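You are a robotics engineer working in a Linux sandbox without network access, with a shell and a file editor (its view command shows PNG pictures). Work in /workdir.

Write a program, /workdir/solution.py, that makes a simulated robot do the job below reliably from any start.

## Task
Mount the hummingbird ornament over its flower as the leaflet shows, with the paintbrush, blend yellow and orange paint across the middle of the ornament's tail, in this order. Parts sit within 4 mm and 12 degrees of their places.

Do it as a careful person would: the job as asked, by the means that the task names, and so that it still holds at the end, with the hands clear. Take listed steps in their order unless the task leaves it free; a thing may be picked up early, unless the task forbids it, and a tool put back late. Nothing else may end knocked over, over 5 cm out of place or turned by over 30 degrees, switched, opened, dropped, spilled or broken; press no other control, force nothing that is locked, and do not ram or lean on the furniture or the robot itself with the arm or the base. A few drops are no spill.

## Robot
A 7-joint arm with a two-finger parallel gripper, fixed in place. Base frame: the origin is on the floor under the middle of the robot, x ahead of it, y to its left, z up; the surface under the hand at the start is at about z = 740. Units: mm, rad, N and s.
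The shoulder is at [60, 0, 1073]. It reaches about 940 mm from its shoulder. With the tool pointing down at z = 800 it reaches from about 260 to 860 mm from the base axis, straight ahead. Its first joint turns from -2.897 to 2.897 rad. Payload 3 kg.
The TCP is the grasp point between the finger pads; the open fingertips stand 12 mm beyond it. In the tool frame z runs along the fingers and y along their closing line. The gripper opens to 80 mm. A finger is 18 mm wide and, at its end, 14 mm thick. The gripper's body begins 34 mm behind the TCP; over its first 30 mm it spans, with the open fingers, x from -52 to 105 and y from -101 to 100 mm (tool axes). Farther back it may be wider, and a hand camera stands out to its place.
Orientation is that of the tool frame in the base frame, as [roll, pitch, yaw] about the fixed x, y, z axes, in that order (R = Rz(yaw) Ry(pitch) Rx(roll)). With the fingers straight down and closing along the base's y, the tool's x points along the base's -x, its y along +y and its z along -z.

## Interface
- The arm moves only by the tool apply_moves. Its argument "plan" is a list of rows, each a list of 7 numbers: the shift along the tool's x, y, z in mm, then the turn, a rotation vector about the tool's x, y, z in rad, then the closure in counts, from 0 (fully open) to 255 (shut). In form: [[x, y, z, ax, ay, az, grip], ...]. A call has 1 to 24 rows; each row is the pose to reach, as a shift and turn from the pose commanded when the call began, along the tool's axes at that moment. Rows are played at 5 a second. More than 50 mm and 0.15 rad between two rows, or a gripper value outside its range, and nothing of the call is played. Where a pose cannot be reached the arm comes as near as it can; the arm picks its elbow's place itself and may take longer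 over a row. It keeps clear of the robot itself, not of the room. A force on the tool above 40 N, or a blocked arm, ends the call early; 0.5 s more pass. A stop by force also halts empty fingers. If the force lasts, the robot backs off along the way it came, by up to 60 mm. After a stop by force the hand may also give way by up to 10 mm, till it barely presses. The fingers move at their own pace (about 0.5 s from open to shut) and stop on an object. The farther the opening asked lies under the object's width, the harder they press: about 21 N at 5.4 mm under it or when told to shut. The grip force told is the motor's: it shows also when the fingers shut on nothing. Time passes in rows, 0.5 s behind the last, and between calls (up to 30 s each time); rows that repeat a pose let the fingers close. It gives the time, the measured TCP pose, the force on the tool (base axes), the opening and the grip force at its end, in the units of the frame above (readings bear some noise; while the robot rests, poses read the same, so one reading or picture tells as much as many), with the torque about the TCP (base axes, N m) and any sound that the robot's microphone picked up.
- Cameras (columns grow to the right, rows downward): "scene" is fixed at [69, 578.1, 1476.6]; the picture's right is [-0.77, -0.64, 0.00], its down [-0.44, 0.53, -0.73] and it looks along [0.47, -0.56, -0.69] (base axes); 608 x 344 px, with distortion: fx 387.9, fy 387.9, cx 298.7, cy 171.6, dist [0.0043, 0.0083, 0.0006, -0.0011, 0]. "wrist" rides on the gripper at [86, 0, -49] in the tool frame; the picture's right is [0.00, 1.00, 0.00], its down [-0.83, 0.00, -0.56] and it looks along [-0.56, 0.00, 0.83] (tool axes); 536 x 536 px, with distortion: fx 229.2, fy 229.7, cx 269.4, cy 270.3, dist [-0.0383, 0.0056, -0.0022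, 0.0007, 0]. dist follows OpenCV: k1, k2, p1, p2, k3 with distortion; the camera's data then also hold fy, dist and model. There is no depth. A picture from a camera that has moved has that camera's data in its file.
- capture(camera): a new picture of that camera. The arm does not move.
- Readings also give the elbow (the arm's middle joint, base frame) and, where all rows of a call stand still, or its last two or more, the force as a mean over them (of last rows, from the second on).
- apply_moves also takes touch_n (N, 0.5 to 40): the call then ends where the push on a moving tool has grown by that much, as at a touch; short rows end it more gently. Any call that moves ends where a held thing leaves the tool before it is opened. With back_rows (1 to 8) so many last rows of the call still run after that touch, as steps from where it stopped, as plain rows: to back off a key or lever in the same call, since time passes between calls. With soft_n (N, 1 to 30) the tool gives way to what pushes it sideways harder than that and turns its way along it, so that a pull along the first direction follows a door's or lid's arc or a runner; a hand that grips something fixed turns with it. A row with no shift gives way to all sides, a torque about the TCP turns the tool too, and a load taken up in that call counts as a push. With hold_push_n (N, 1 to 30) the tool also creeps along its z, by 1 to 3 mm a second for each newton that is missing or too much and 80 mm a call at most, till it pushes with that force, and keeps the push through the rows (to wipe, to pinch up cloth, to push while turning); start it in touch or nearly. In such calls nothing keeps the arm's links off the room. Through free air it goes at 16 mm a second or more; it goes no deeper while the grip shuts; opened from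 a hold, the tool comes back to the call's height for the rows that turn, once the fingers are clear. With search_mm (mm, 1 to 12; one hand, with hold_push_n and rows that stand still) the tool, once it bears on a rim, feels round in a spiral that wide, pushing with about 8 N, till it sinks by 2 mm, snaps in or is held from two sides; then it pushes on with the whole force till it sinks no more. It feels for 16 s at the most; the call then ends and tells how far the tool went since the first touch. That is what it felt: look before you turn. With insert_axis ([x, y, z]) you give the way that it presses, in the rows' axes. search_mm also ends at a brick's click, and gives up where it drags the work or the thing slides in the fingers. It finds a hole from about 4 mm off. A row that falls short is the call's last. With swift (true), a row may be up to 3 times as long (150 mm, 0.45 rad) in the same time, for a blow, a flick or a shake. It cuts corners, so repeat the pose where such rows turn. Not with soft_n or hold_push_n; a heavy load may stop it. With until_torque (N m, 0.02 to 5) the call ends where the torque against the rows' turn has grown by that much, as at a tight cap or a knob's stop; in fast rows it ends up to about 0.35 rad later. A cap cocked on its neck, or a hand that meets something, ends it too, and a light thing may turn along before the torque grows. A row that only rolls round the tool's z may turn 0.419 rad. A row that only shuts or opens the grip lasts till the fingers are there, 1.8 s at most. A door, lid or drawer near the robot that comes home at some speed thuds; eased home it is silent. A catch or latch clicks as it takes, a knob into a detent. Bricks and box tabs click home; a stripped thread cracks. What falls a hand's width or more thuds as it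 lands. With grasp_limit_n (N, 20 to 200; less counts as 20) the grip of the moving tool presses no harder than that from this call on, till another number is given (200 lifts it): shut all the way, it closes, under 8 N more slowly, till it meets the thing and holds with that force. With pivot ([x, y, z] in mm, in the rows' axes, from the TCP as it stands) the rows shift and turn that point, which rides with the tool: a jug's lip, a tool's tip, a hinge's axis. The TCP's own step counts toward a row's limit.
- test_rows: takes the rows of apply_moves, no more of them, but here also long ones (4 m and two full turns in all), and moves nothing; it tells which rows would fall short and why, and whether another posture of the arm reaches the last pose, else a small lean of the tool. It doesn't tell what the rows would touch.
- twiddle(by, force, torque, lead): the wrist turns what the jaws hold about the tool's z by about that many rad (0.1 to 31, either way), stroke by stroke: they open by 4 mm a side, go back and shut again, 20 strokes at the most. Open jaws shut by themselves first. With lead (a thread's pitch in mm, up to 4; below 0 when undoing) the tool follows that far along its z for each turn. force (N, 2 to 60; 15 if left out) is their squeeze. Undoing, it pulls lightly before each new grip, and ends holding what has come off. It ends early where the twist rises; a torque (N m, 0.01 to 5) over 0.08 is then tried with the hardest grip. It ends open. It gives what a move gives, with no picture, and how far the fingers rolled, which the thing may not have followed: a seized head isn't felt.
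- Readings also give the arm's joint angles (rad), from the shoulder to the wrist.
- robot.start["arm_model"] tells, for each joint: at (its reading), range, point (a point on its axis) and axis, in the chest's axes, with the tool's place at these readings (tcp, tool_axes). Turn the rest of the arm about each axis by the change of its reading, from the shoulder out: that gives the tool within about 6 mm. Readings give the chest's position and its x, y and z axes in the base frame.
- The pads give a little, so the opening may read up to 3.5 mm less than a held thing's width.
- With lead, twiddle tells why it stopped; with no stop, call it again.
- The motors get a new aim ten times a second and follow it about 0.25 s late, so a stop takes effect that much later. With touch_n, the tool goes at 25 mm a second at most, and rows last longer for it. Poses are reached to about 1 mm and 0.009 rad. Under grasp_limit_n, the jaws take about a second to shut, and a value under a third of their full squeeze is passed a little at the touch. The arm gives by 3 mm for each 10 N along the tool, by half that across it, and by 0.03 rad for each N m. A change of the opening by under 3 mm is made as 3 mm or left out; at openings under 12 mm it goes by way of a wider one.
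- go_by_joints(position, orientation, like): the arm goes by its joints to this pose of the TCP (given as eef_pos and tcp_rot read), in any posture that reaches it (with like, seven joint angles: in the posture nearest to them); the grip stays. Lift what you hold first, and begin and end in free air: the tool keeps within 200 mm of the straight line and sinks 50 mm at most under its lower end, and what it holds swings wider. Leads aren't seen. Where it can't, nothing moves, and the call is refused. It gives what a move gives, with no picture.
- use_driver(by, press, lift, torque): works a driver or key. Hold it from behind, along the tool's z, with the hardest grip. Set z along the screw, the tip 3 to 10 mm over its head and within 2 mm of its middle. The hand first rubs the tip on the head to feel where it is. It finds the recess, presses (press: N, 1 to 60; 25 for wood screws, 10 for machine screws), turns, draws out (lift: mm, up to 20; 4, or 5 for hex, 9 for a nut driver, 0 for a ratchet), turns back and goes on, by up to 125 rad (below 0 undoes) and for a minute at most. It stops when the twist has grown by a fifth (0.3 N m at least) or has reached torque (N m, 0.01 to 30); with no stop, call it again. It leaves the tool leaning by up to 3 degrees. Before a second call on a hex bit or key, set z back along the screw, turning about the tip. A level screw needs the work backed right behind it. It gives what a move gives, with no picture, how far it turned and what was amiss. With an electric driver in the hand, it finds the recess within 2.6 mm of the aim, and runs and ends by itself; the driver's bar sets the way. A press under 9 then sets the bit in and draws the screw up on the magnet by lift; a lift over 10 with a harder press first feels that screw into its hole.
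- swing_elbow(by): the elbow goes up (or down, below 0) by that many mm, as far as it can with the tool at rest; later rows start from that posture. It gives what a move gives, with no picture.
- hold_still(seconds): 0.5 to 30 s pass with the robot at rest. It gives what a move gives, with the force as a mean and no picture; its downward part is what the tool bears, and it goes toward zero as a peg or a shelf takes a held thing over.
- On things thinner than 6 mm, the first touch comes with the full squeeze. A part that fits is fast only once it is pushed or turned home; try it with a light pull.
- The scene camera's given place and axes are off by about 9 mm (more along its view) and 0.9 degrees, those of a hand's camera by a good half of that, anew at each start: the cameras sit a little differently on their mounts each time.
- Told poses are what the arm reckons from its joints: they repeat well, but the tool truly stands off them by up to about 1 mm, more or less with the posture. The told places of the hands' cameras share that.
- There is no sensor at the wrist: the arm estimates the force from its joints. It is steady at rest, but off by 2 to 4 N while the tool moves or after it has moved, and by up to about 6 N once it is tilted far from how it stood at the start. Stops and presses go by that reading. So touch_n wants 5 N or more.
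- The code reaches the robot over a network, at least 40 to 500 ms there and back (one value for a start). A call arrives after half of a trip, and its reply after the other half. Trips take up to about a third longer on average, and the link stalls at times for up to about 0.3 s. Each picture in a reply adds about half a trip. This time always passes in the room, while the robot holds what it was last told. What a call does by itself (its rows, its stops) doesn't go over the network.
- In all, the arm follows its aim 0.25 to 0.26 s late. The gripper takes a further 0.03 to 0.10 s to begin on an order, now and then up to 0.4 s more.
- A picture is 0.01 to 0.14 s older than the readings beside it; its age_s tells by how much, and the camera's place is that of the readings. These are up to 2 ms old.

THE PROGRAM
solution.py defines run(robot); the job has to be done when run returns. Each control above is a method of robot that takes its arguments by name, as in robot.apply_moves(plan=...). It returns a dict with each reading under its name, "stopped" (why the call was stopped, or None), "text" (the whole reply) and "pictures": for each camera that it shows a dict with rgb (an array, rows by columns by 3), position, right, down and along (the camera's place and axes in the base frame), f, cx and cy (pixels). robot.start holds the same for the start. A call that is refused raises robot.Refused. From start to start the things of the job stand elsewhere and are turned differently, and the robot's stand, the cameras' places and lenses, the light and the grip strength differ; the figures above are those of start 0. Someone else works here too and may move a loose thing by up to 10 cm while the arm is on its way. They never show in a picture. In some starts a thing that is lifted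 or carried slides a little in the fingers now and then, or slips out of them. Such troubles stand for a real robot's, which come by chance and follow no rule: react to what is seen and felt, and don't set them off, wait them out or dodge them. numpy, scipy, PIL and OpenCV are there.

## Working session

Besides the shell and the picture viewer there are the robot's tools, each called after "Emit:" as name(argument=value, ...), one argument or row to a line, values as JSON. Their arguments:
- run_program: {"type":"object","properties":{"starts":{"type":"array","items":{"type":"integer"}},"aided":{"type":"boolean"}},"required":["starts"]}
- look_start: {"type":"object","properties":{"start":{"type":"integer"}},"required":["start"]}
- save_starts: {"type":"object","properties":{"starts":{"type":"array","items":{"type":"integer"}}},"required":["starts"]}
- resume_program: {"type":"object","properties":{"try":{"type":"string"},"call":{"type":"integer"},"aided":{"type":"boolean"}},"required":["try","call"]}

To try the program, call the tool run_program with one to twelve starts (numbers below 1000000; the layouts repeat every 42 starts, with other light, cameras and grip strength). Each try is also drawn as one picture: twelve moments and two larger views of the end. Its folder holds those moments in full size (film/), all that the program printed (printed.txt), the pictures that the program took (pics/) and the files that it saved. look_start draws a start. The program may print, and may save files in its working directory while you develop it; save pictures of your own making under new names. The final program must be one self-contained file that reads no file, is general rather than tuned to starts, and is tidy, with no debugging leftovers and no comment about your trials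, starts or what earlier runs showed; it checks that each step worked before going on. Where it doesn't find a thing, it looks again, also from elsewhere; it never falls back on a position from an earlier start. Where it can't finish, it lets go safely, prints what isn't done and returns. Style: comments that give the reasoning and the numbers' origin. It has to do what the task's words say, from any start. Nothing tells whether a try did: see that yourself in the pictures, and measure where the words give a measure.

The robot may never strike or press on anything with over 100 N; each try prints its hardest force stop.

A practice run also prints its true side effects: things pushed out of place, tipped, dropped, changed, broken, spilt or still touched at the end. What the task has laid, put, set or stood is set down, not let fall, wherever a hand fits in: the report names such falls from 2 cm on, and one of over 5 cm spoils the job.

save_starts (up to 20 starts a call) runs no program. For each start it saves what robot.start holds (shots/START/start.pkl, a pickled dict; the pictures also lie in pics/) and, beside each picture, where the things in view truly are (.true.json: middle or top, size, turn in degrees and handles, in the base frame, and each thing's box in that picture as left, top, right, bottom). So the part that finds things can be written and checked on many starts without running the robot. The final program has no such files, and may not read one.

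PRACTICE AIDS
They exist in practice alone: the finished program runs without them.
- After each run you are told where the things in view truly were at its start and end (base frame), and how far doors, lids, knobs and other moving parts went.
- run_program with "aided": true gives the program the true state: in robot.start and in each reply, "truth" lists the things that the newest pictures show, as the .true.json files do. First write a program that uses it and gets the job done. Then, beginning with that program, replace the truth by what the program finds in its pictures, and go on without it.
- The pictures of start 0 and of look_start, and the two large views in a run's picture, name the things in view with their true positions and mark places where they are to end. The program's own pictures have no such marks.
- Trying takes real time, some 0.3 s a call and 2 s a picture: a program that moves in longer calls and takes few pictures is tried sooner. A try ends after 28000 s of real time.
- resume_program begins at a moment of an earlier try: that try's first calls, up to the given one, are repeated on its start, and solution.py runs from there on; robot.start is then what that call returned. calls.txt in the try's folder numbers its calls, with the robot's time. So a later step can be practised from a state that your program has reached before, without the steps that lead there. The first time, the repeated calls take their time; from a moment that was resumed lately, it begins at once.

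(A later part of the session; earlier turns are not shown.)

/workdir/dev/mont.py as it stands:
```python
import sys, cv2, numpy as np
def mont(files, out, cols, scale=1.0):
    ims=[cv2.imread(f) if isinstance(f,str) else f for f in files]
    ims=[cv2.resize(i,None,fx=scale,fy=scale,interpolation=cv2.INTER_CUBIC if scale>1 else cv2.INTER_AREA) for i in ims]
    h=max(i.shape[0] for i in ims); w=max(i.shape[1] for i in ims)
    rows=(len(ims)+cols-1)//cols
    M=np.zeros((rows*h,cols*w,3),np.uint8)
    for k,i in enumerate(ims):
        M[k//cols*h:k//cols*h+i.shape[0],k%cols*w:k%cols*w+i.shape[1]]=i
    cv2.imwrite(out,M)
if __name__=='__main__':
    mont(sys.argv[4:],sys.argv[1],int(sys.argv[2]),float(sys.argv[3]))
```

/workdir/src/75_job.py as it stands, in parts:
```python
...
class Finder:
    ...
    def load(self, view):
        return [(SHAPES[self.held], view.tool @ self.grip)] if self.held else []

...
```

Emit:
run_program(
  starts=[66,95,127,164,51,69,120,49],
  aided=true,
)

```text
start 66: the program ran to its end; ended at 683 s after 297 calls; force stops 0; side effects: none; picture: runs/031_start66/film.png
truly, at the start (base frame, mm): slate plinth middle [409.0, 685.0, 750.0], turned 90.0 degrees; oak post middle [236.0, 735.0, 789.0], turned 11.0 degrees; flower stem middle [286.0, 744.0, 778.0], turned 11.0 degrees; clay leaf middle [151.0, 558.0, 746.0], turned -89.0 degrees; clay leaf middle [276.0, 519.0, 746.0], turned -11.0 degrees; clay flower middle [367.0, 513.0, 755.0], turned -161.0 degrees; hummingbird ornament middle [126.0, 760.0, 763.0], turned -160.0 degrees; paintbrush middle [607.0, 523.0, 751.0], turned 107.0 degrees; paint dish middle [612.0, 559.0, 745.0], turned 123.0 degrees
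truly, at the end (base frame, mm): slate plinth middle [409.0, 686.0, 750.0], turned 91.0 degrees; oak post middle [404.0, 652.0, 789.0], turned 90.0 degrees; clay leaf middle [438.0, 717.0, 778.0], turned 0.0 degrees; clay leaf middle [416.0, 739.0, 766.0], turned 90.0 degrees; clay flower middle [417.0, 718.0, 815.0], turned 90.0 degrees; hummingbird ornament middle [401.0, 659.0, 849.0], turned 91.0 degrees; paintbrush middle [608.0, 524.0, 751.0], turned 107.0 degrees; drying block middle [212.0, 731.0, 749.0], turned 11.0 degrees; paint dish middle [610.0, 558.0, 745.0], turned 122.0 degrees; leaflet middle [487.0, 958.0, 873.0], turned 5.0 degrees
PUT DOWN bird #161  | PUT DOWN brush #276  | The ornament is mounted and its tail painted. | pictures 99 real 1333 robot 682.6 {'post': 1, 'stem': 2, 'lower leaf': 1, 'upper leaf': 1, 'flower': 1, 'bird': 2, 'yellow': 1, 'orange': 1} FINAL flow 1.0 t0 orna 1.5 t0 l2 2.2 t5

start 95: the program ran to its end; ended at 909 s after 535 calls; force stops 0; side effects: none; picture: runs/031_start95/film.png
truly, at the start (base frame, mm): slate plinth middle [366.0, 609.0, 750.0], turned -109.0 degrees; oak post middle [205.0, 690.0, 789.0], turned 0.0 degrees; flower stem middle [255.0, 690.0, 778.0], turned 0.0 degrees; clay leaf middle [157.0, 508.0, 746.0], turned -163.0 degrees; clay leaf middle [35.0, 820.0, 746.0], turned -68.0 degrees; clay flower middle [491.0, 467.0, 755.0], turned -93.0 degrees; hummingbird ornament middle [41.0, 569.0, 758.0], turned 69.0 degrees; paintbrush middle [547.0, 618.0, 753.0], turned -2.0 degrees
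truly, at the end (base frame, mm): slate plinth middle [366.0, 609.0, 750.0], turned -109.0 degrees; oak post middle [322.0, 373.0, 785.0], turned 90.0 degrees; flower stem middle [255.0, 691.0, 778.0], turned 0.0 degrees; clay leaf middle [157.0, 508.0, 746.0], turned -163.0 degrees; clay leaf middle [35.0, 820.0, 746.0], turned -68.0 degrees; clay flower middle [491.0, 467.0, 755.0], turned -93.0 degrees; hummingbird ornament middle [41.0, 569.0, 758.0], turned 69.0 degrees; paintbrush middle [547.0, 618.0, 753.0], turned -2.0 degrees; drying block middle [180.0, 690.0, 749.0], turned 0.0 degrees; paint dish middle [538.0, 639.0, 745.0], turned 107.0 degrees; leaflet middle [395.0, 880.0, 873.0], turned -11.0 degrees
Could not mount the post: the arm was stopped on its way. | PUT DOWN post #55  | PUT DOWN post #140  | Could not mount the post: the post does not find its seat. | Could not mount the post: the post is not to be found. | Could not mount the post: the post is not to be found. | Could not mount the post: the post is not to be found. | Could not mount the post: the post is not to be found. | Could not mount the post: the post is not to be found. | Could not mount the post: the post is not to be found. | Could not mount the post: the post is not to be found. | Could not mount the post: the post is not to be found. | Not done: mount the post; mount the stem; mount the lower leaf; mount the upper leaf; mount the flower; mount  | pictures 241 real 1793 robot 909.0 {'post': 14} FINAL flow 193.0 t0 orna 358.0 t51 l2 375.9 t0

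start 127: the program ran to its end; ended at 624 s after 280 calls; force stops 0; side effects: none; picture: runs/031_start127/film.png
truly, at the start (base frame, mm): slate plinth middle [508.0, 260.0, 750.0], turned -38.0 degrees; oak post middle [537.0, 600.0, 789.0], turned -42.0 degrees; flower stem middle [574.0, 567.0, 778.0], turned -42.0 degrees; clay leaf middle [513.0, 478.0, 746.0], turned -165.0 degrees; clay leaf middle [551.0, 411.0, 746.0], turned 18.0 degrees; clay flower middle [321.0, 254.0, 755.0], turned 140.0 degrees; hummingbird ornament middle [323.0, 662.0, 758.0], turned 178.0 degrees; paintbrush middle [725.0, 204.0, 754.0], turned 174.0 degrees; brush rest middle [813.0, 134.0, 750.0], turned 45.0 degrees
truly, at the end (base frame, mm): slate plinth middle [508.0, 260.0, 750.0], turned -38.0 degrees; oak post middle [484.0, 286.0, 789.0], turned 142.0 degrees; clay leaf middle [514.0, 218.0, 778.0], turned -129.0 degrees; clay leaf middle [544.0, 222.0, 766.0], turned -39.0 degrees; clay flower middle [527.0, 234.0, 815.0], turned 49.0 degrees; hummingbird ornament middle [491.0, 282.0, 849.0], turned -38.0 degrees; paintbrush middle [724.0, 198.0, 745.0], turned 164.0 degrees; paint dish middle [750.0, 261.0, 745.0], turned 41.0 degrees
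PUT DOWN brush #259  | The ornament is mounted and its tail painted. | pictures 97 real 1284 robot 623.6 {'post': 1, 'stem': 1, 'lower leaf': 1, 'upper leaf': 1, 'flower': 1, 'bird': 3, 'yellow': 1, 'orange': 2} FINAL flow 0.8 t0 orna 0.1 t0 l2 2.1 t5

start 164: the program ran to its end; ended at 596 s after 287 calls; force stops 1, the hardest at 40 N; side effects: none; picture: runs/031_start164/film.png
truly, at the start (base frame, mm): slate plinth middle [456.0, 335.0, 750.0], turned -151.0 degrees; oak post middle [441.0, 620.0, 789.0], turned -40.0 degrees; flower stem middle [479.0, 587.0, 778.0], turned -40.0 degrees; clay leaf middle [388.0, 490.0, 746.0], turned -169.0 degrees; clay leaf middle [260.0, 551.0, 746.0], turned -113.0 degrees; clay flower middle [551.0, 238.0, 755.0], turned 55.0 degrees; hummingbird ornament middle [395.0, 743.0, 758.0], turned 9.0 degrees; paintbrush middle [719.0, 279.0, 754.0], turned 74.0 degrees; brush rest middle [743.0, 205.0, 750.0], turned 45.0 degrees; paint dish middle [672.0, 312.0, 745.0], turned 41.0 degrees
truly, at the end (base frame, mm): slate plinth middle [456.0, 335.0, 750.0], turned -151.0 degrees; oak post middle [489.0, 347.0, 789.0], turned 29.0 degrees; flower stem middle [425.0, 327.0, 778.0], turned 119.0 degrees; clay leaf middle [407.0, 316.0, 766.0], turned -150.0 degrees; clay leaf middle [414.0, 345.0, 778.0], turned 119.0 degrees; clay flower middle [425.0, 327.0, 815.0], turned 29.0 degrees; hummingbird ornament middle [483.0, 342.0, 849.0], turned -152.0 degrees; paintbrush middle [717.0, 280.0, 753.0], turned 88.0 degrees; paint dish middle [675.0, 310.0, 745.0], turned 41.0 degrees; drying block middle [422.0, 636.0, 749.0], turned -40.0 degrees
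PUT DOWN brush #267  | The ornament is mounted and its tail painted. | pictures 100 real 1235 robot 595.9 {'post': 1, 'stem': 3, 'lower leaf': 1, 'upper leaf': 1, 'flower': 2, 'bird': 1, 'yellow': 1, 'orange': 2} FINAL flow 0.0 t0 orna 0.0 t0 l2 2.1 t5

start 51: the program ran to its end; ended at 669 s after 283 calls; force stops 0; side effects: none; picture: runs/031_start51/film.png
truly, at the start (base frame, mm): slate plinth middle [507.0, -25.0, 750.0], turned 61.0 degrees; oak post middle [721.0, 198.0, 789.0], turned -76.0 degrees; flower stem middle [733.0, 149.0, 778.0], turned -76.0 degrees; clay leaf middle [474.0, 280.0, 746.0], turned -118.0 degrees; clay leaf middle [736.0, 20.0, 746.0], turned -3.0 degrees; clay flower middle [507.0, 188.0, 755.0], turned -123.0 degrees; hummingbird ornament middle [747.0, 410.0, 758.0], turned 138.0 degrees; paintbrush middle [528.0, -273.0, 745.0], turned 144.0 degrees; drying block middle [716.0, 222.0, 749.0], turned -76.0 degrees; paint dish middle [701.0, -174.0, 745.0], turned 4.0 degrees
truly, at the end (base frame, mm): slate plinth middle [507.0, -25.0, 750.0], turned 61.0 degrees; oak post middle [485.0, -53.0, 789.0], turned -119.0 degrees; clay leaf middle [547.0, -12.0, 778.0], turned -29.0 degrees; clay leaf middle [538.0, 17.0, 766.0], turned 61.0 degrees; clay flower middle [529.0, -2.0, 815.0], turned 151.0 degrees; hummingbird ornament middle [487.0, -45.0, 849.0], turned 60.0 degrees; paintbrush middle [528.0, -273.0, 745.0], turned 145.0 degrees; paint dish middle [697.0, -168.0, 745.0], turned 4.0 degrees
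PUT DOWN brush #261  | The ornament is mounted and its tail painted. | pictures 99 real 1306 robot 668.7 {'post': 1, 'stem': 1, 'lower leaf': 1, 'upper leaf': 1, 'flower': 2, 'bird': 2, 'yellow': 1, 'orange': 2} FINAL flow 0.2 t0 orna 0.8 t0 l2 1.7 t5

start 69: the program ran to its end; ended at 738 s after 296 calls; force stops 0; side effects: none; picture: runs/031_start69/film.png
truly, at the start (base frame, mm): slate plinth middle [749.0, 128.0, 750.0], turned 63.0 degrees; oak post middle [728.0, 356.0, 789.0], turned -99.0 degrees; flower stem middle [720.0, 307.0, 778.0], turned -99.0 degrees; clay leaf middle [554.0, 445.0, 746.0], turned -136.0 degrees; clay leaf middle [478.0, 345.0, 746.0], turned 70.0 degrees; clay flower middle [627.0, 300.0, 755.0], turned -35.0 degrees; hummingbird ornament middle [788.0, 459.0, 763.0], turned 98.0 degrees; paintbrush middle [650.0, -231.0, 745.0], turned -59.0 degrees; paint dish middle [670.0, -49.0, 745.0], turned -3.0 degrees; brush rest middle [604.0, -160.0, 750.0], turned 8.0 degrees
truly, at the end (base frame, mm): slate plinth middle [749.0, 128.0, 750.0], turned 63.0 degrees; oak post middle [729.0, 100.0, 789.0], turned -117.0 degrees; clay leaf middle [789.0, 143.0, 778.0], turned -27.0 degrees; clay leaf middle [780.0, 171.0, 766.0], turned 62.0 degrees; clay flower middle [771.0, 152.0, 815.0], turned -27.0 degrees; hummingbird ornament middle [730.0, 108.0, 849.0], turned 63.0 degrees; paintbrush middle [651.0, -232.0, 745.0], turned -59.0 degrees; paint dish middle [668.0, -48.0, 745.0], turned -3.0 degrees; leaflet middle [959.0, 36.0, 873.0], turned -93.0 degrees; drying block middle [732.0, 380.0, 749.0], turned -100.0 degrees; brush rest middle [604.0, -160.0, 750.0], turned 8.0 degrees
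PUT DOWN bird #166  | PUT DOWN brush #272  | The ornament is mounted and its tail painted. | pictures 106 real 1457 robot 737.2 {'post': 1, 'stem': 2, 'lower leaf': 1, 'upper leaf': 1, 'flower': 2, 'bird': 1, 'yellow': 1, 'orange': 2} FINAL flow 0.8 t0 orna 1.0 t0 l2 1.8 t5

start 120: the program ran to its end; ended at 802 s after 306 calls; force stops 0; side effects: none; picture: runs/031_start120/film.png
truly, at the start (base frame, mm): slate plinth middle [449.0, 166.0, 750.0], turned 98.0 degrees; oak post middle [595.0, 134.0, 789.0], turned -85.0 degrees; flower stem middle [600.0, 84.0, 778.0], turned -85.0 degrees; clay leaf middle [432.0, 348.0, 746.0], turned 65.0 degrees; clay leaf middle [446.0, 21.0, 746.0], turned -170.0 degrees; clay flower middle [592.0, 321.0, 755.0], turned 70.0 degrees; hummingbird ornament middle [736.0, 369.0, 758.0], turned -83.0 degrees; paintbrush middle [459.0, -121.0, 745.0], turned 79.0 degrees; drying block middle [593.0, 159.0, 749.0], turned -85.0 degrees
truly, at the end (base frame, mm): slate plinth middle [449.0, 166.0, 750.0], turned 98.0 degrees; oak post middle [449.0, 131.0, 789.0], turned -82.0 degrees; clay leaf middle [473.0, 200.0, 778.0], turned 8.0 degrees; clay leaf middle [449.0, 218.0, 766.0], turned 98.0 degrees; clay flower middle [453.0, 198.0, 815.0], turned 98.0 degrees; hummingbird ornament middle [446.0, 138.0, 849.0], turned 99.0 degrees; paintbrush middle [451.0, -118.0, 745.0], turned 78.0 degrees; drying block middle [593.0, 158.0, 749.0], turned -85.0 degrees; paint dish middle [540.0, -150.0, 745.0], turned 29.0 degrees
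PUT DOWN lower leaf #78  | PUT DOWN brush #205  | PUT DOWN brush #283  | The ornament is mounted and its tail painted. | pictures 104 real 1538 robot 800.9 {'post': 1, 'stem': 1, 'lower leaf': 1, 'upper leaf': 1, 'flower': 1, 'bird': 1, 'yellow': 1, 'orange': 2} FINAL flow 0.4 t0 orna 0.3 t0 l2 1.7 t5

start 49: the program ran to its end; ended at 912 s after 323 calls; force stops 0; side effects: none; picture: runs/031_start49/film.png
truly, at the start (base frame, mm): slate plinth middle [657.0, 83.0, 750.0], turned 82.0 degrees; oak post middle [738.0, 325.0, 789.0], turned -76.0 degrees; flower stem middle [750.0, 276.0, 778.0], turned -76.0 degrees; clay leaf middle [454.0, 453.0, 746.0], turned -43.0 degrees; clay leaf middle [628.0, 268.0, 746.0], turned 128.0 degrees; clay flower middle [431.0, 160.0, 755.0], turned -85.0 degrees; hummingbird ornament middle [711.0, 456.0, 773.0], turned 29.0 degrees; paintbrush middle [522.0, 67.0, 745.0], turned 76.0 degrees
truly, at the end (base frame, mm): slate plinth middle [657.0, 83.0, 750.0], turned 82.0 degrees; oak post middle [648.0, 50.0, 789.0], turned 82.0 degrees; flower stem middle [669.0, 113.0, 778.0], turned 82.0 degrees; clay leaf middle [690.0, 109.0, 778.0], turned -8.0 degrees; clay leaf middle [672.0, 134.0, 766.0], turned 83.0 degrees; clay flower middle [670.0, 112.0, 815.0], turned 172.0 degrees; hummingbird ornament middle [647.0, 60.0, 849.0], turned 83.0 degrees; paintbrush middle [522.0, 67.0, 745.0], turned 76.0 degrees; leaflet middle [879.0, 0.0, 873.0], turned -79.0 degrees; paint dish middle [647.0, -103.0, 745.0], turned -9.0 degrees; drying block middle [736.0, 337.0, 749.0], turned -77.0 degrees
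Could not find the things: the hand camera could not be calibrated. | PUT DOWN bird #175  | PUT DOWN bird #250  | Could not mount the bird: the bird does not find its seat. | Could not paint the tail yellow: no place to look from. | Could not paint the tail yellow: no place to look from. | Could not paint the tail yellow: no place to look from. | Could not paint the tail yellow: no place to look from. | Could not paint the tail yellow: no place to look from. | Could not paint the tail yellow: no place to look from. | Could not paint the tail yellow: no place to look from. | Could not paint the tail yellow: no place to look from. | Could not paint the tail yellow: no place to look from. | Could not paint the tail yellow: no place to look from. | Not done: paint the tail yellow; paint the tail orange; check the ornament | pictures 132 real 2552 robot 911.7 {'post': 1, 'stem': 1, 'lower leaf': 1, 'upper leaf': 1, 'flower': 1, 'bird': 15} FINAL flow 1.0 t0 orna 2.8 t2 l2 2.0 t5
```

```bash
cd /workdir; head -120 runs/031_start95/trace.txt | cut -c1-160 | grep -v "^    try" | head -70
```

```text
  overview p 0
bearings 12 cam [2.55, -0.46, 2.21] [0.1, -0.0, 0.1] missing []
found post p13 [206.0, 693.0, 788.0] tilt 1 truth d[0.7, 2.6, -0.5] yaw0.0 tilt0 z[744.0, 834.0]
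  take post #28 at [0.0, 0.0, 68.0] z [0.0, 0.0, -1.0] y [0.0, 1.0, 0.0]
    #34 1 {'grasp_limit_n': 25.0} -> z812.2 gap14.0 F[-0.1, -0.3, 0.1] 
  insert post #35 [(0.0, 0)]
    #37 15 {} -> z909.7 gap0.4 F[-0.9, 1.7, -0.7] stopped in row 9: the held thing left the tool; the commanded pose is 
Could not mount the post: the arm was stopped on its way.
found post p19 [408.0, 625.0, 766.0] tilt 90 truth d[0.6, 2.5, -0.6] yaw-74.0 tilt90 z[760.0, 774.0]
  take post #48 at [12.8, 0.0, 65.7] z [-0.98, 0.0, 0.17] y [0.0, -1.0, 0.0]
    #54 1 {'grasp_limit_n': 25.0} -> z779.3 gap13.7 F[-0.7, 1.5, -0.2] 
  PUT DOWN post #55 [370.0, 375.0, 746.85] [-0.0, -90.0, -0.0]
    grip p22 q1.00 [-0.5, -0.8] 0.4 truth d[-0.0, 0.6, -0.9] yaw90.0 tilt90 z[771.0, 785.0] 
    #60 18 {'touch_n': 5.5} -> z758.6 gap13.7 F[-0.3, -1.1, 1.1] stopped in row 18: the force on the tool changed by as much as was ask
found post p27 [327.0, 376.0, 747.0] tilt 89 truth d[2.0, 1.6, -0.3] yaw90.0 tilt90 z[740.0, 754.0]
  take post #76 at [10.0, 0.0, 76.4] z [-0.77, 0.0, -0.64] y [0.0, -1.0, 0.0]
    #82 1 {'grasp_limit_n': 25.0} -> z756.0 gap13.8 F[-2.1, 2.6, 1.0] 
  insert post #83 [(0.4, 0)]
    grip p30 q0.97 [-3.3, 1.3] 3.8 truth d[0.1, 1.3, 1.7] yaw72.0 tilt1 z[803.0, 893.0] 
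    grip p31 q0.99 [0.0, 0.0] 0.1 truth d[-0.5, 1.8, 1.1] yaw72.0 tilt4 z[774.0, 865.0] 
    grip p32 q1.00 [-0.0, 0.0] -0.1 truth d[0.2, 2.0, 1.3] yaw72.0 tilt4 z[769.0, 860.0] 
    grip p33 q1.00 [0.5, 0.0] -0.9 truth d[-0.0, 1.6, 1.6] yaw72.0 tilt3 z[762.0, 853.0] felt
    grip p34 q1.00 [-0.1, -0.1] 0.1 truth d[0.2, 1.4, 1.0] yaw72.0 tilt3 z[771.0, 862.0] 
    PLINTH True [-0.86, -2.57, 0.0] [0.0, 0.0, 0.6]
    grip p35 q1.00 [-0.1, -0.0] 0.3 truth d[-0.3, 1.9, 1.6] yaw72.0 tilt3 z[770.0, 861.0] 
    grip p36 q1.00 [-0.2, 0.1] 0.0 truth d[-0.3, 1.2, 1.2] yaw73.0 tilt3 z[762.0, 853.0] 
    grip p37 q1.00 [-0.0, -0.0] 0.1 truth d[-0.6, 1.5, 1.1] yaw72.0 tilt3 z[763.0, 853.0] 
    grip p38 q1.00 [-0.1, 0.0] -0.0 truth d[-0.6, 1.2, 2.0] yaw72.0 tilt3 z[763.0, 854.0] 
    grip p39 q1.00 [-0.1, 0.0] 0.1 truth d[-0.5, 1.2, 1.9] yaw72.0 tilt3 z[762.0, 853.0] 
    grip p40 q1.00 [-0.0, -0.0] 0.1 truth d[-0.0, 1.3, 1.3] yaw73.0 tilt3 z[762.0, 853.0] 
    grip p41 q1.00 [0.1, -0.1] 0.1 truth d[-0.4, 2.0, 1.6] yaw73.0 tilt3 z[772.0, 862.0] 
    grip p42 q1.00 [-0.0, -0.0] 0.0 truth d[-0.5, 1.2, 1.7] yaw72.0 tilt3 z[770.0, 860.0] 
    grip p43 q1.00 [-0.1, 0.0] -0.0 truth d[-0.1, 1.4, 1.2] yaw73.0 tilt4 z[762.0, 853.0] 
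    grip p44 q1.00 [0.0, -0.0] 0.0 truth d[-0.7, 1.7, 1.9] yaw72.0 tilt4 z[763.0, 854.0] 
    grip p45 q0.99 [-0.1, -0.0] 0.1 truth d[-0.5, 1.6, 1.6] yaw73.0 tilt3 z[762.0, 852.0] 
    grip p46 q1.00 [-0.1, 0.0] 0.0 truth d[-0.8, 1.2, 1.2] yaw72.0 tilt4 z[762.0, 853.0] 
    grip p47 q1.00 [-0.1, 0.0] 0.0 truth d[-0.3, 2.1, 1.9] yaw73.0 tilt4 z[763.0, 854.0] 
    grip p48 q0.99 [0.0, -0.1] 0.2 truth d[-0.3, 1.8, 1.1] yaw73.0 tilt3 z[762.0, 853.0] 
    grip p49 q1.00 [0.1, -0.0] -0.1 truth d[-0.2, 1.6, 1.4] yaw73.0 tilt3 z[763.0, 853.0] 
    grip p50 q1.00 [0.1, -0.0] -0.1 truth d[-0.2, 2.0, 1.4] yaw73.0 tilt4 z[762.0, 853.0] 
  PUT DOWN post #140 [325.0, 375.0, 740.0] [0.0, 0.0, 0.0]
    grip p51 q1.00 [0.9, 0.7] 0.9 truth d[-0.5, 1.5, 0.5] yaw90.0 tilt3 z[766.0, 857.0] 
    #143 17 {'touch_n': 5.5} -> z816.8 gap13.8 F[3.6, -3.8, 0.9] stopped in row 16: the force on the tool changed by as much as was ask
Could not mount the post: the post does not find its seat.
  overview p 55
  overview p 62
  overview p 69
Could not mount the post: the post is not to be found.
  overview p 78
  overview p 84
  overview p 94
Could not mount the post: the post is not to be found.
  overview p 104
  overview p 111
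  overview p 120
Could not mount the post: the post is not to be found.
  overview p 129
  overview p 136
  overview p 143
Could not mount the post: the post is not to be found.
  overview p 153
  overview p 159
  overview p 165
Could not mount the post: the post is not to be found.
  overview p 175
  overview p 182
  overview p 189
Could not mount the post: the post is not to be found.
  overview p 198
  overview p 204
```

```bash
cd /workdir; python3 dev/q3.py 031_start66,031_start127,031_start164 6 >/dev/null; cp dev/a.png dev/a1.png; python3 dev/q3.py 031_start51,031_start69,031_start120 6 > /dev/null; python3 -c "
import cv2,numpy as np
cv2.imwrite('dev/a.png',np.vstack([cv2.imread('dev/a1.png'),cv2.imread('dev/a.png')]))"; for r in 66 127 164 51 69 120; do echo $r; grep "stro \|tints" runs/031_start$r/trace.txt | cut -c1-110 | awk '!/hover/ || !s++'; done
```

```text
66
  hover #237 stro 0.8 brush dir in face [0.83, -0.23, -0.51] side -0.06 strain 0.1 aside [17.0, 5.0, 20.0]
    tints p84  [0.0, 0.0, 0.0, 0.0, 0.0, 0.0, 0.0] nan 2
    tints p85  [1.4, 1.5, 1.4, 1.4, 1.3, 1.4, 1.3] nan 2
    tints p88  [0.0, 0.0, 0.0, 0.0, 0.0, 0.0, 0.0] nan 2
    tints p89  [0.9, 1.1, 1.0, 0.9, 1.0, 0.7, 0.6] nan 2
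127
  hover #208 stro 0.3 brush dir in face [0.78, -0.02, -0.62] side -0.03 strain 0.0 aside [-10.0, -11.0, 18.0]
    tints p77  [0.0, 0.0, 0.0, 0.0, 0.0, 0.0, 0.0] nan 3
    tints p78  [1.2, 1.3, 1.4, 1.3, 1.2, 1.3, 1.2] nan 3
    tints p81  [0.0, 0.0, 0.0, 0.0, 0.0, 0.0, 0.0] nan 1
    tints p82  [0.7, 0.8, 0.7, 0.7, 0.8, 0.5, 0.7] nan 1
    tints p85  [0.7, 0.8, 0.7, 0.7, 0.8, 0.6, 0.7] nan 1
    tints p86  [0.7, 0.9, 0.8, 1.0, 0.9, 0.9, 0.6] nan 1
164
  hover #217 stro 1.2 brush dir in face [0.92, 0.01, -0.39] side -0.19 strain 0.1 aside [6.0, -14.0, 20.0]
    tints p81  [0.0, 0.0, 0.0, 0.0, 0.0, 0.0, 0.0] nan 3
    tints p82  [1.3, 1.4, 1.2, 1.4, 1.1, 1.4, 1.1] nan 3
    tints p85  [0.0, 0.0, 0.0, 0.0, 0.0, 0.0, 0.0] nan 3
    tints p86  [0.8, 1.1, 0.6, 0.9, 0.7, 1.0, 0.3] nan 3
    tints p89  [0.9, 1.1, 0.7, 0.9, 0.6, 0.9, 0.4] nan 3
    tints p90  [1.0, 1.2, 1.2, 0.9, 1.2, 0.9, 1.0] nan 3
51
  hover #209 stro 1.7 brush dir in face [0.72, -0.43, -0.55] side -0.31 strain 0.3 aside [7.0, -13.0, 20.0]
    tints p80  [0.0, 0.0, 0.0, 0.0, 0.0, 0.0, -4.5] nan 6
    tints p81  [1.3, 1.3, 1.3, 1.0, 1.4, 0.7, -9.0] nan 7
    tints p84  [0.0, 0.0, 0.0, 0.0, 0.0, 0.0, -4.5] nan 4
    tints p85  [0.9, 0.9, 0.9, 0.8, 1.1, 0.3, -4.0] nan 4
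    tints p88  [1.1, 1.2, 1.0, 1.0, 1.1, 0.5, -4.1] nan 4
    tints p89  [1.2, 1.1, 1.3, 1.1, 0.8, 0.7, -3.9] nan 4
69
  hover #231 stro 2.7 brush dir in face [-0.58, 0.04, -0.81] side 0.03 strain 0.0 aside [-13.0, 7.0, 18.0]
    tints p86  [0.0, 0.0, 0.0, 0.0, 0.0, 0.0, 0.0] nan 0
    tints p87  [1.0, 1.2, 1.2, 1.1, 1.1, 0.8, 1.0] nan 0
    tints p90  [0.0, 0.0, 0.0, 0.0, 0.0, 0.0, 0.0] nan 0
    tints p91  [1.0, 1.1, 0.8, 1.0, 1.0, 0.6, 0.7] nan 0
    tints p94  [1.0, 1.1, 0.9, 1.0, 1.1, 0.5, 0.7] nan 0
    tints p95  [1.0, 1.2, 0.9, 1.3, 1.1, 0.9, 0.8] nan 0
120
  hover #231 stro 1.7 brush dir in face [0.82, 0.4, -0.41] side 0.15 strain 0.0 aside [-13.0, -8.0, 20.0]
    tints p84  [0.0, 0.0, 0.0, 0.0, 0.0, 0.0, -4.5] nan 4
    tints p85  [1.2, 1.2, 1.2, 1.3, 1.3, 1.3, -4.0] nan 4
    tints p88  [0.0, 0.0, 0.0, 0.0, 0.0, 0.0, 0.0] nan 1
    tints p89  [0.8, 0.9, 0.6, 0.7, 0.5, 0.6, 0.4] nan 1
    tints p92  [0.8, 0.8, 0.7, 0.7, 0.6, 0.6, 0.3] nan 1
    tints p93  [0.8, 0.8, 0.8, 0.7, 0.9, 0.5, 0.7] nan 1
```

View /workdir/dev/a.png

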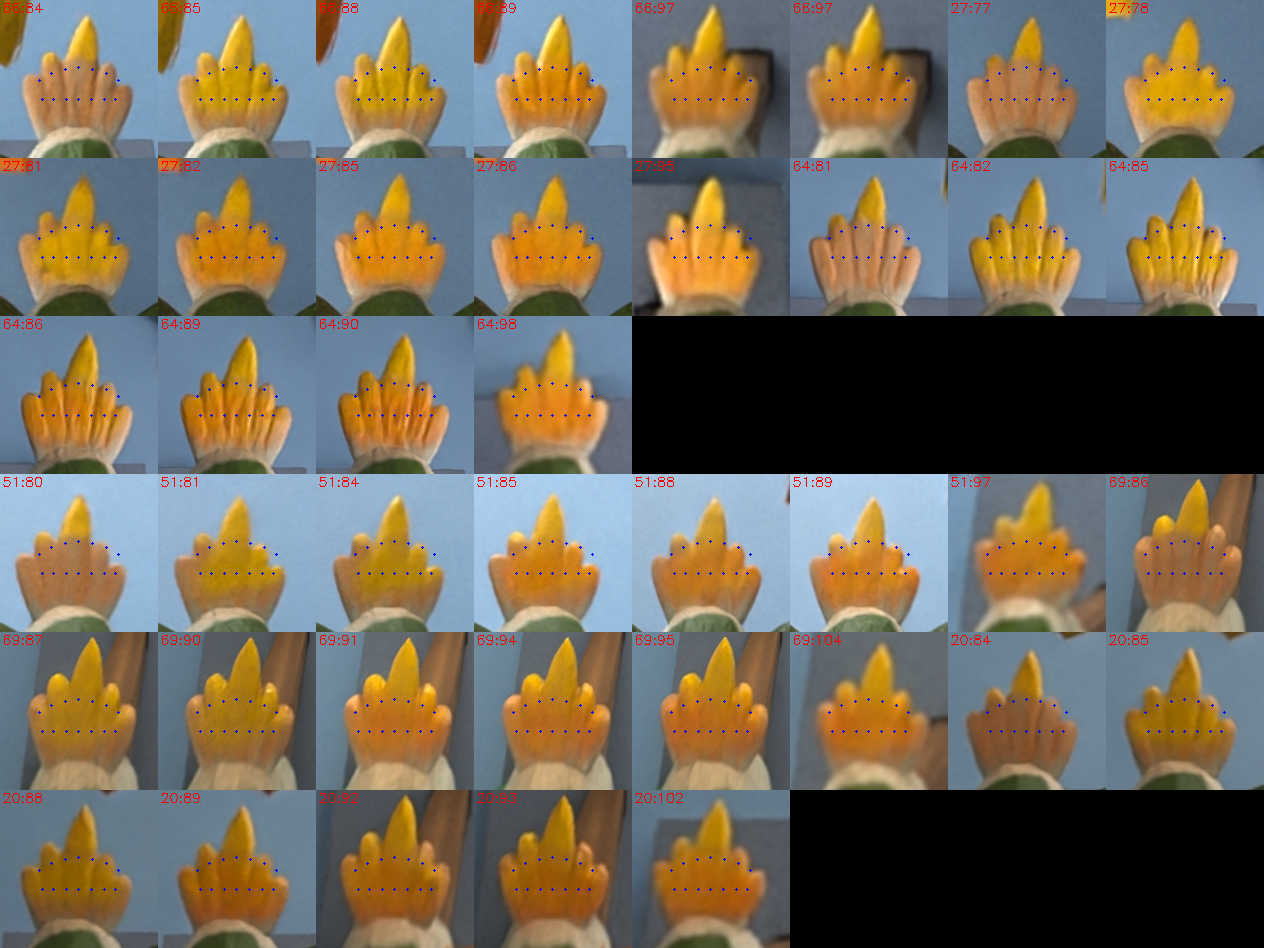

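```bash
cd /workdir; grep "try \|sight\|PLINTH" runs/031_start95/trace.txt | head -20 | cut -c1-120; head -8 runs/028_start95/trace.txt | cut -c1-150; cat > dev/h4.py <<'E'
exec(open('/workdir/dev/ld.py').read())
L=pickle.load(open(f'runs/{sys.argv[1]}/log.pkl','rb'))
pickle.dump(L[:int(sys.argv[2])]+[L[-1]],open(f'runs/{sys.argv[1]}/log.pkl','wb'))
E
python3 dev/h4.py 031_start95 80; python3 dev/v3.py 031_start95 32,35,40,52,53,54 230 0.92 3
```

```text
    try #91 [0.0, 0.0] rim 1.3
    PLINTH True [-0.86, -2.57, 0.0] [0.0, 0.0, 0.6]
    try #98 [0.0, 0.0] rim 2.4
    try #101 [-0.8, 0.2] rim 2.3
    try #104 [0.8, -0.2] rim 2.2
    try #107 [-0.2, -0.8] rim 1.9
    try #110 [0.2, 0.8] rim 2.6
    try #117 [-1.0, -0.5] rim 2.1
    try #120 [-0.5, 1.0] rim 2.6
    try #123 [0.5, -1.0] rim 1.9
    try #126 [1.0, 0.5] rim 2.5
    try #129 [-1.5, 0.5] rim 2.5
    try #132 [1.5, -0.5] rim 2.5
    try #135 [-1.8, -0.3] rim 2.1
    try #138 [-1.3, 1.2] rim 2.8
  overview p 0
bearings 12 cam [3.35, -0.35, 3.01] [0.1, -0.2, -0.1] missing []
found post p13 [206.0, 690.0, 788.0] tilt 2 truth d[0.9, 0.3, -0.8] yaw0.0 tilt0 z[744.0, 834.0]
  take post #28 at [0.0, 0.0, 68.0] z [0.0, 0.0, -1.0] y [-1.0, 0.0, 0.0]
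    #34 1 {'grasp_limit_n': 25.0} -> z811.5 gap14.0 F[1.3, 1.2, -0.3] 
  insert post #35 [(0.0, 0)]
    grip p16 q0.96 [-1.0, 0.5] -0.2 truth d[0.6, 3.0, -0.5] yaw-18.0 tilt1 z[804.0, 894.0] 
    grip p17 q0.95 [-0.2, 0.1] -0.0 truth d[1.5, 3.0, -0.5] yaw-18.0 tilt1 z[776.0, 866.0] 
```

View /workdir/dev/a.png

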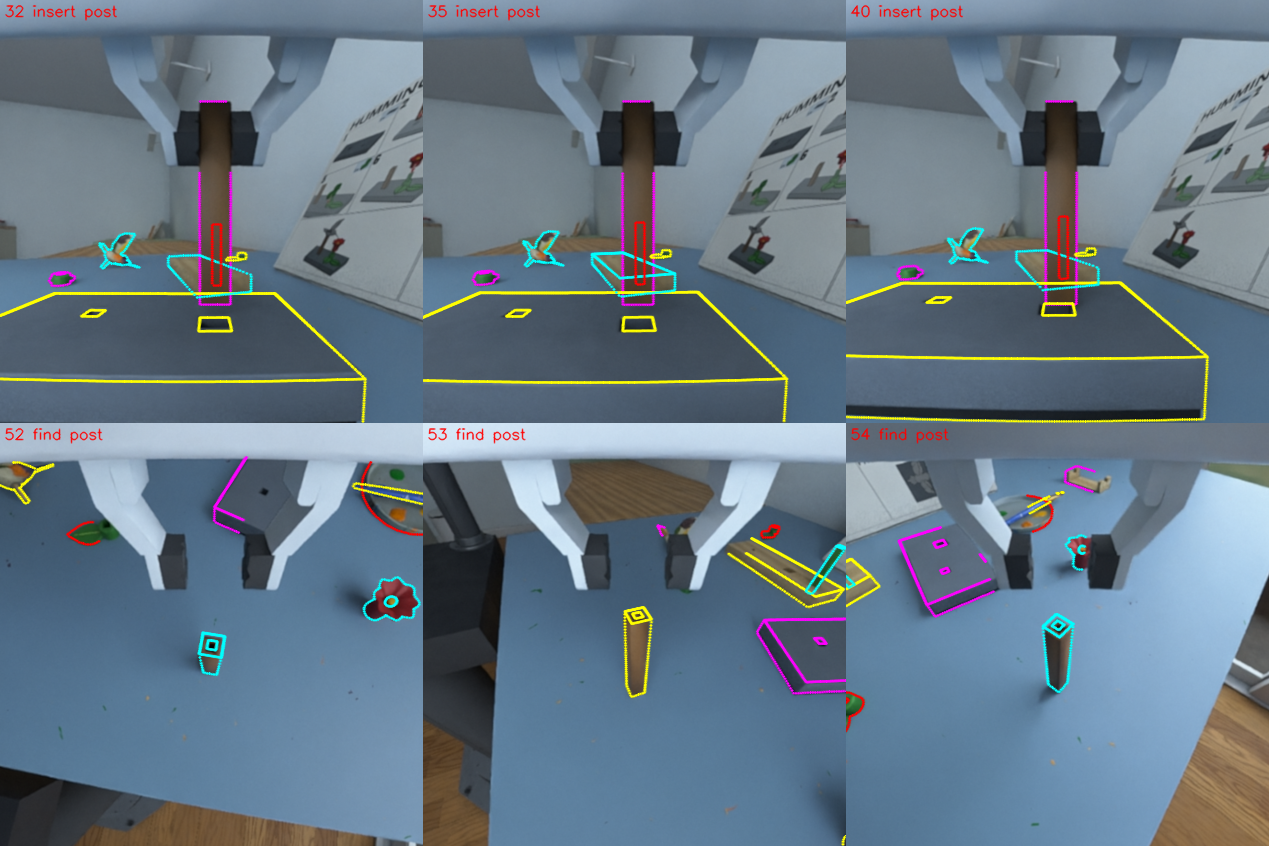

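```bash
cd /workdir; cat src/50_colour.py | sed -n 1,217p
```

```text
# ---------------------------------------------------------------------------------------------
# Colours. A colour is (log red/green, log blue/green) less the same for the blue table top in
# that picture, which takes out exposure and colour cast. The class limits were read off
# pictures of the things.
# ---------------------------------------------------------------------------------------------

def chroma(view):
    """Per pixel: redness, blueness and log brightness, each relative to the table's."""
    if "chroma" not in view.maps:
        red, green, blue = np.moveaxis(np.log(np.maximum(view.image, 0) + 6), 2, 0)
        colour = np.dstack([red - green, blue - green, green])
        if view.mount.table_colour is None:
            # The first picture is aimed at the table, which is the bluest large thing in it.
            middle = colour[100:320, 130:400]
            blueness = middle[..., 1] - middle[..., 0]
            view.mount.table_colour = np.median(middle[blueness > np.percentile(blueness, 85) - 0.2], axis=0)
        reference = view.mount.table_colour
        table = (np.linalg.norm((colour - reference)[..., :2], axis=2) < 0.08) & (view.unhidden() > 0)
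        if table.sum() > 5000:
            reference = np.median(colour[table], axis=0)
        view.maps["chroma"] = (colour - reference).astype(np.float32)
    return np.moveaxis(view.maps["chroma"], 2, 0)


def above(value, limit, softness=0.06):
    return np.clip((value - limit) / (2 * softness) + 0.5, 0, 1)


def near(a, b, centre, radius):
    return above(radius, np.hypot(a - centre[0], b - centre[1]), 0.3 * radius)


COLOURS = {
    "table": lambda a, b, v: near(a, 0.7 * b, (-0.01, 0), 0.09),
    "slate": lambda a, b, v: near(a, b, (0.14, -0.06), 0.07),
    "dish": lambda a, b, v: near(a, b, (0.16, -0.17), 0.085),
    "paper": lambda a, b, v: near(a, b, (0.21, -0.16), 0.08) * above(v, -0.3, 0.3),
    "pine": lambda a, b, v: near(a, b, (0.36, -0.44), 0.13),
    "oak": lambda a, b, v: near(a, b, (0.54, -0.55), 0.13),
    "green": lambda a, b, v: above(-b, 0.42, 0.15) * above(0.05, a),
    "red": lambda a, b, v: above(a, 0.65, 0.2) * above(b, -0.55, 0.1),
    "blue": lambda a, b, v: above(b, 0.18, 0.08) * above(0.05, a),
    "yellow": lambda a, b, v: above(-b, 0.9, 0.15) * above(a, 0.2) * above(0.62, a),
    "orange": lambda a, b, v: above(-b, 0.7, 0.1) * above(a, 0.66),
    "warm": lambda a, b, v: above(a, 0.27) * above(-b, 0.27),
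    "dark": lambda a, b, v: above(-v, 0.7, 0.25) * above(a, 0.12),
    "shade": lambda a, b, v: above(-v, 0.6, 0.15),
    "black": lambda a, b, v: above(-v, 0.9, 0.3),
    "thing": lambda a, b, v: above(np.hypot(a, 0.8 * b), 0.15, 0.06),
}


def colour_map(view, name):
    """How well each pixel fits a colour class, from 0 to 1."""
    if name not in view.maps:
        view.maps[name] = COLOURS[name](*chroma(view)).astype(np.float32)
    return view.maps[name]


class Evidence:
    """What some views show of the colour classes, less what known things account for."""

    def __init__(self, views, known=()):
        self.views, self.known, self.maps = views, known, {}

    def of(self, view, name):
        if (view, name) not in self.maps:
            taken = np.zeros(view.rgb.shape[:2], np.uint8)
            for shape, T in self.known:
                if shape is DISH and name in PAINTS:
                    taken |= view.silhouette([rings((3, 13)) + (*PAINTS[name], 0)], T)
                # Leaflet and bird show every colour.
                elif name in ("thing", shape.colour) or (name != "table" and shape in (LEAFLET, BIRD)):
                    taken |= view.silhouette(shape.pieces, T)
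            taken = cv2.dilate(taken, np.ones((5, 5), np.uint8))
            self.maps[view, name] = colour_map(view, name) * (1 - np.float32(0.7) * taken)
        return self.maps[view, name]

    def at(self, name, points, views=None):
        """The mean fit to a colour class at these points; near views are sharper and count more."""
        total, weight = 0.0, 1e-3
        for view in self.views if views is None else views:
            pixels = view.project(points)
            share = sample(view.unhidden(), pixels) * (
                400 / np.linalg.norm(points - view.camera[:3, 3], axis=-1)) ** 3
            total, weight = total + share * sample(self.of(view, name), pixels), weight + share
        return total / weight

    def best_views(self, point, radius, count=4):
        """The views that show most of the surroundings of a point, and show them largest."""
        around = point + rings((0, 0.4 * radius), (0, radius), sides=6)
        worth = [sample(view.unhidden(), view.project(around)).mean() ** 2
                 / np.linalg.norm(point - view.camera[:3, 3]) for view in self.views]
        return [self.views[k] for k in np.argsort(worth)[::-1][:count] if worth[k] > 0]

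    def agreement(self, shape, poses, views=None):
        """For each pose, how well the shape's patches fit their colours; 1 at best."""
        poses = np.asarray(poses)
        total = sum(weight * self.at(name, points @ np.swapaxes(poses[..., :3, :3], -1, -2)
                                     + poses[..., None, :3, 3], views).mean(-1)
                    for name, points, weight in shape.patches)
        return total / sum(max(patch[2], 0) for patch in shape.patches)


# ---------------------------------------------------------------------------------------------
# Searching for things. Blobs of a thing's colour give places, a set of turns gives poses at
# each place, random steps improve the best of those, and the edges settle the rest.
# ---------------------------------------------------------------------------------------------

RANDOM = np.random.default_rng(0)
FLAT = np.array([1, 1, 0, 0, 0, 1.0])       # the freedoms of a thing that slides on the table
FREE = np.ones(6)
YAWS = np.array([turn(k * 10 * DEG * Z) for k in range(36)])


def blobs(evidence, shape, centre, reach, height, allowed, count):
    """The places within reach of a centre where most of the shape's main colour is seen."""
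    cell = 4.0 if shape.radius < 150 else 12.0
    axis = np.arange(-reach, reach + 1, cell)
    points = grid(centre[0] + axis, centre[1] + axis, height)
    inside = allowed(points) & (np.linalg.norm(points[:, :2] - centre[:2], axis=1) <= reach)
    seen = np.zeros(len(points), np.float32)
    seen[inside] = evidence.at(shape.colour, points[inside]) ** 2
    seen = cv2.GaussianBlur(seen.reshape(len(axis), -1), (0, 0), 0.35 * shape.radius / cell).ravel() * inside
    places = []
    while len(places) < count and seen.max() > 0.02:
        places.append(points[seen.argmax()])
        seen[np.linalg.norm(points - places[-1], axis=1) < 0.6 * shape.radius] = 0
    return places


def improve(score, poses, middle, spread, axes=np.eye(3)):
    """Lets each pose climb to a better score by random steps of shrinking size.

    spread is the first step's size along and about the axes, which pass through middle."""
    poses = np.array(poses)
    best, rows = score(poses), np.arange(len(poses))
    for scale in np.geomspace(1, 0.08, 10):
        steps = RANDOM.normal(size=(len(poses), 40, 6)) * spread * scale
        turns = Rotation.from_rotvec(steps[..., 3:].reshape(-1, 3) @ axes.T).as_matrix()
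        tried = np.repeat(poses[:, None], 40, 1)
        centres = tried[..., :3, :3] @ middle + tried[..., :3, 3] + steps[..., :3] @ axes.T
        tried[..., :3, :3] = turns.reshape(len(poses), 40, 3, 3) @ tried[..., :3, :3]
        tried[..., :3, 3] = centres - tried[..., :3, :3] @ middle
        scores = score(tried)
        winner = scores.argmax(1)
        better = scores[rows, winner] > best
        poses[better], best[better] = tried[rows, winner][better], scores[rows, winner][better]
    return poses, best


def settle(evidence, shape, T, freedom, views=None, reaches=(5, 4, 3, 2, 2)):
    """Fits a pose to the edges. Returns it with its quality: the mean of the colours' agreement
    and the edges' support."""
    views = evidence.best_views(apply(T, shape.middle), shape.radius) if views is None else views
    T, support = fit(views, shape, T, freedom * (4, 4, 4, 0.1, 0.1, 0.1), pose(apply(T, shape.middle)),
                     evidence.known, reaches)
    return T, (support + float(evidence.agreement(shape, T, views))) / 2


def search(evidence, shape, places, stance=None, freedom=FREE):
    """The best pose at one of the places and its quality. stance is a pose whose tilt and height
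    the search begins with; without one the thing may lie any way."""
    middle, found = shape.patches[0][1].mean(0), []
    kept, placed = (20, FREE) if stance is None else (4, FLAT)
    for place in places:
        views = evidence.best_views(place, shape.radius)
        if not views:
            continue
        poses = ALL_TURNS.copy() if stance is None else YAWS @ stance
        poses[:, :3, 3] += (place - poses[:, :3, :3] @ middle - poses[:, :3, 3]) * placed[:3]

        def score(poses):
            return evidence.agreement(shape, poses, views)

        starts = []
        for k in np.argsort(-score(poses)):
            if all(np.trace(poses[k, :3, :3].T @ T[:3, :3]) < 1 + 2 * math.cos(0.5) for T in starts):
                starts.append(poses[k])
                if len(starts) == kept:
                    break
        spread = freedom * np.repeat([0.15 * shape.radius, 0.15], 3)
        found += [(value, T, views) for T, value in zip(*improve(score, starts, middle, spread))]
    found.sort(key=lambda option: -option[0])
    # Rods are put top end up, or those upside down would win for having no marks to miss.
    flip = end_over_end(2 * shape.middle[2]) if shape in (POST, STEM) else np.eye(4)
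    settled = [settle(evidence, shape, T if T[2, 2] > 0 else T @ flip, freedom, views)
               for value, T, views in found[:kept + 2]
               if value > 0.8 * found[0][0]]
    return max(settled, key=lambda option: option[1], default=(None, 0.0))


def survey_targets(evidence, offset):
    """Places for overview pictures, (point, azimuth, tilt), over table that the views show.

    There has to be table to either side of the hand too, as a wall may stand at its edge."""
    patch = grid(range(-150, 51, 20), range(-30, 31, 20), 0)
    targets = []
    for radius, tilt, azimuths in [(450, 10 * DEG, range(-90, 91, 30)), (760, 25 * DEG, range(-100, 101, 20))]:
        for azimuth in np.array(azimuths) * DEG + offset:
            place = shift(SHOULDER[0], 0, TABLE) @ turn(azimuth * Z) @ shift(radius)
            if all(evidence.at("table", apply(place, patch + side * Y)).mean() > 0.25 for side in (-130, 130)):
                targets.append((place[:3, 3], azimuth, tilt))
    return targets


def table_outline(evidence):
    """The corners of the table top: the convex hull of the largest stretch of its colour."""
    axis = np.arange(-1300, 1301, 10.0)
    points = grid(axis, axis, TABLE)
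    mask = (evidence.at("table", points) > 0.7).reshape(len(axis), -1).astype(np.uint8)
    mask = cv2.morphologyEx(mask, cv2.MORPH_OPEN, np.ones((3, 3), np.uint8))
    _, labels, stats, _ = cv2.connectedComponentsWithStats(mask)
    top = points[labels.ravel() == 1 + stats[1:, cv2.CC_STAT_AREA].argmax(), :2]
    return ConvexHull(top)
```

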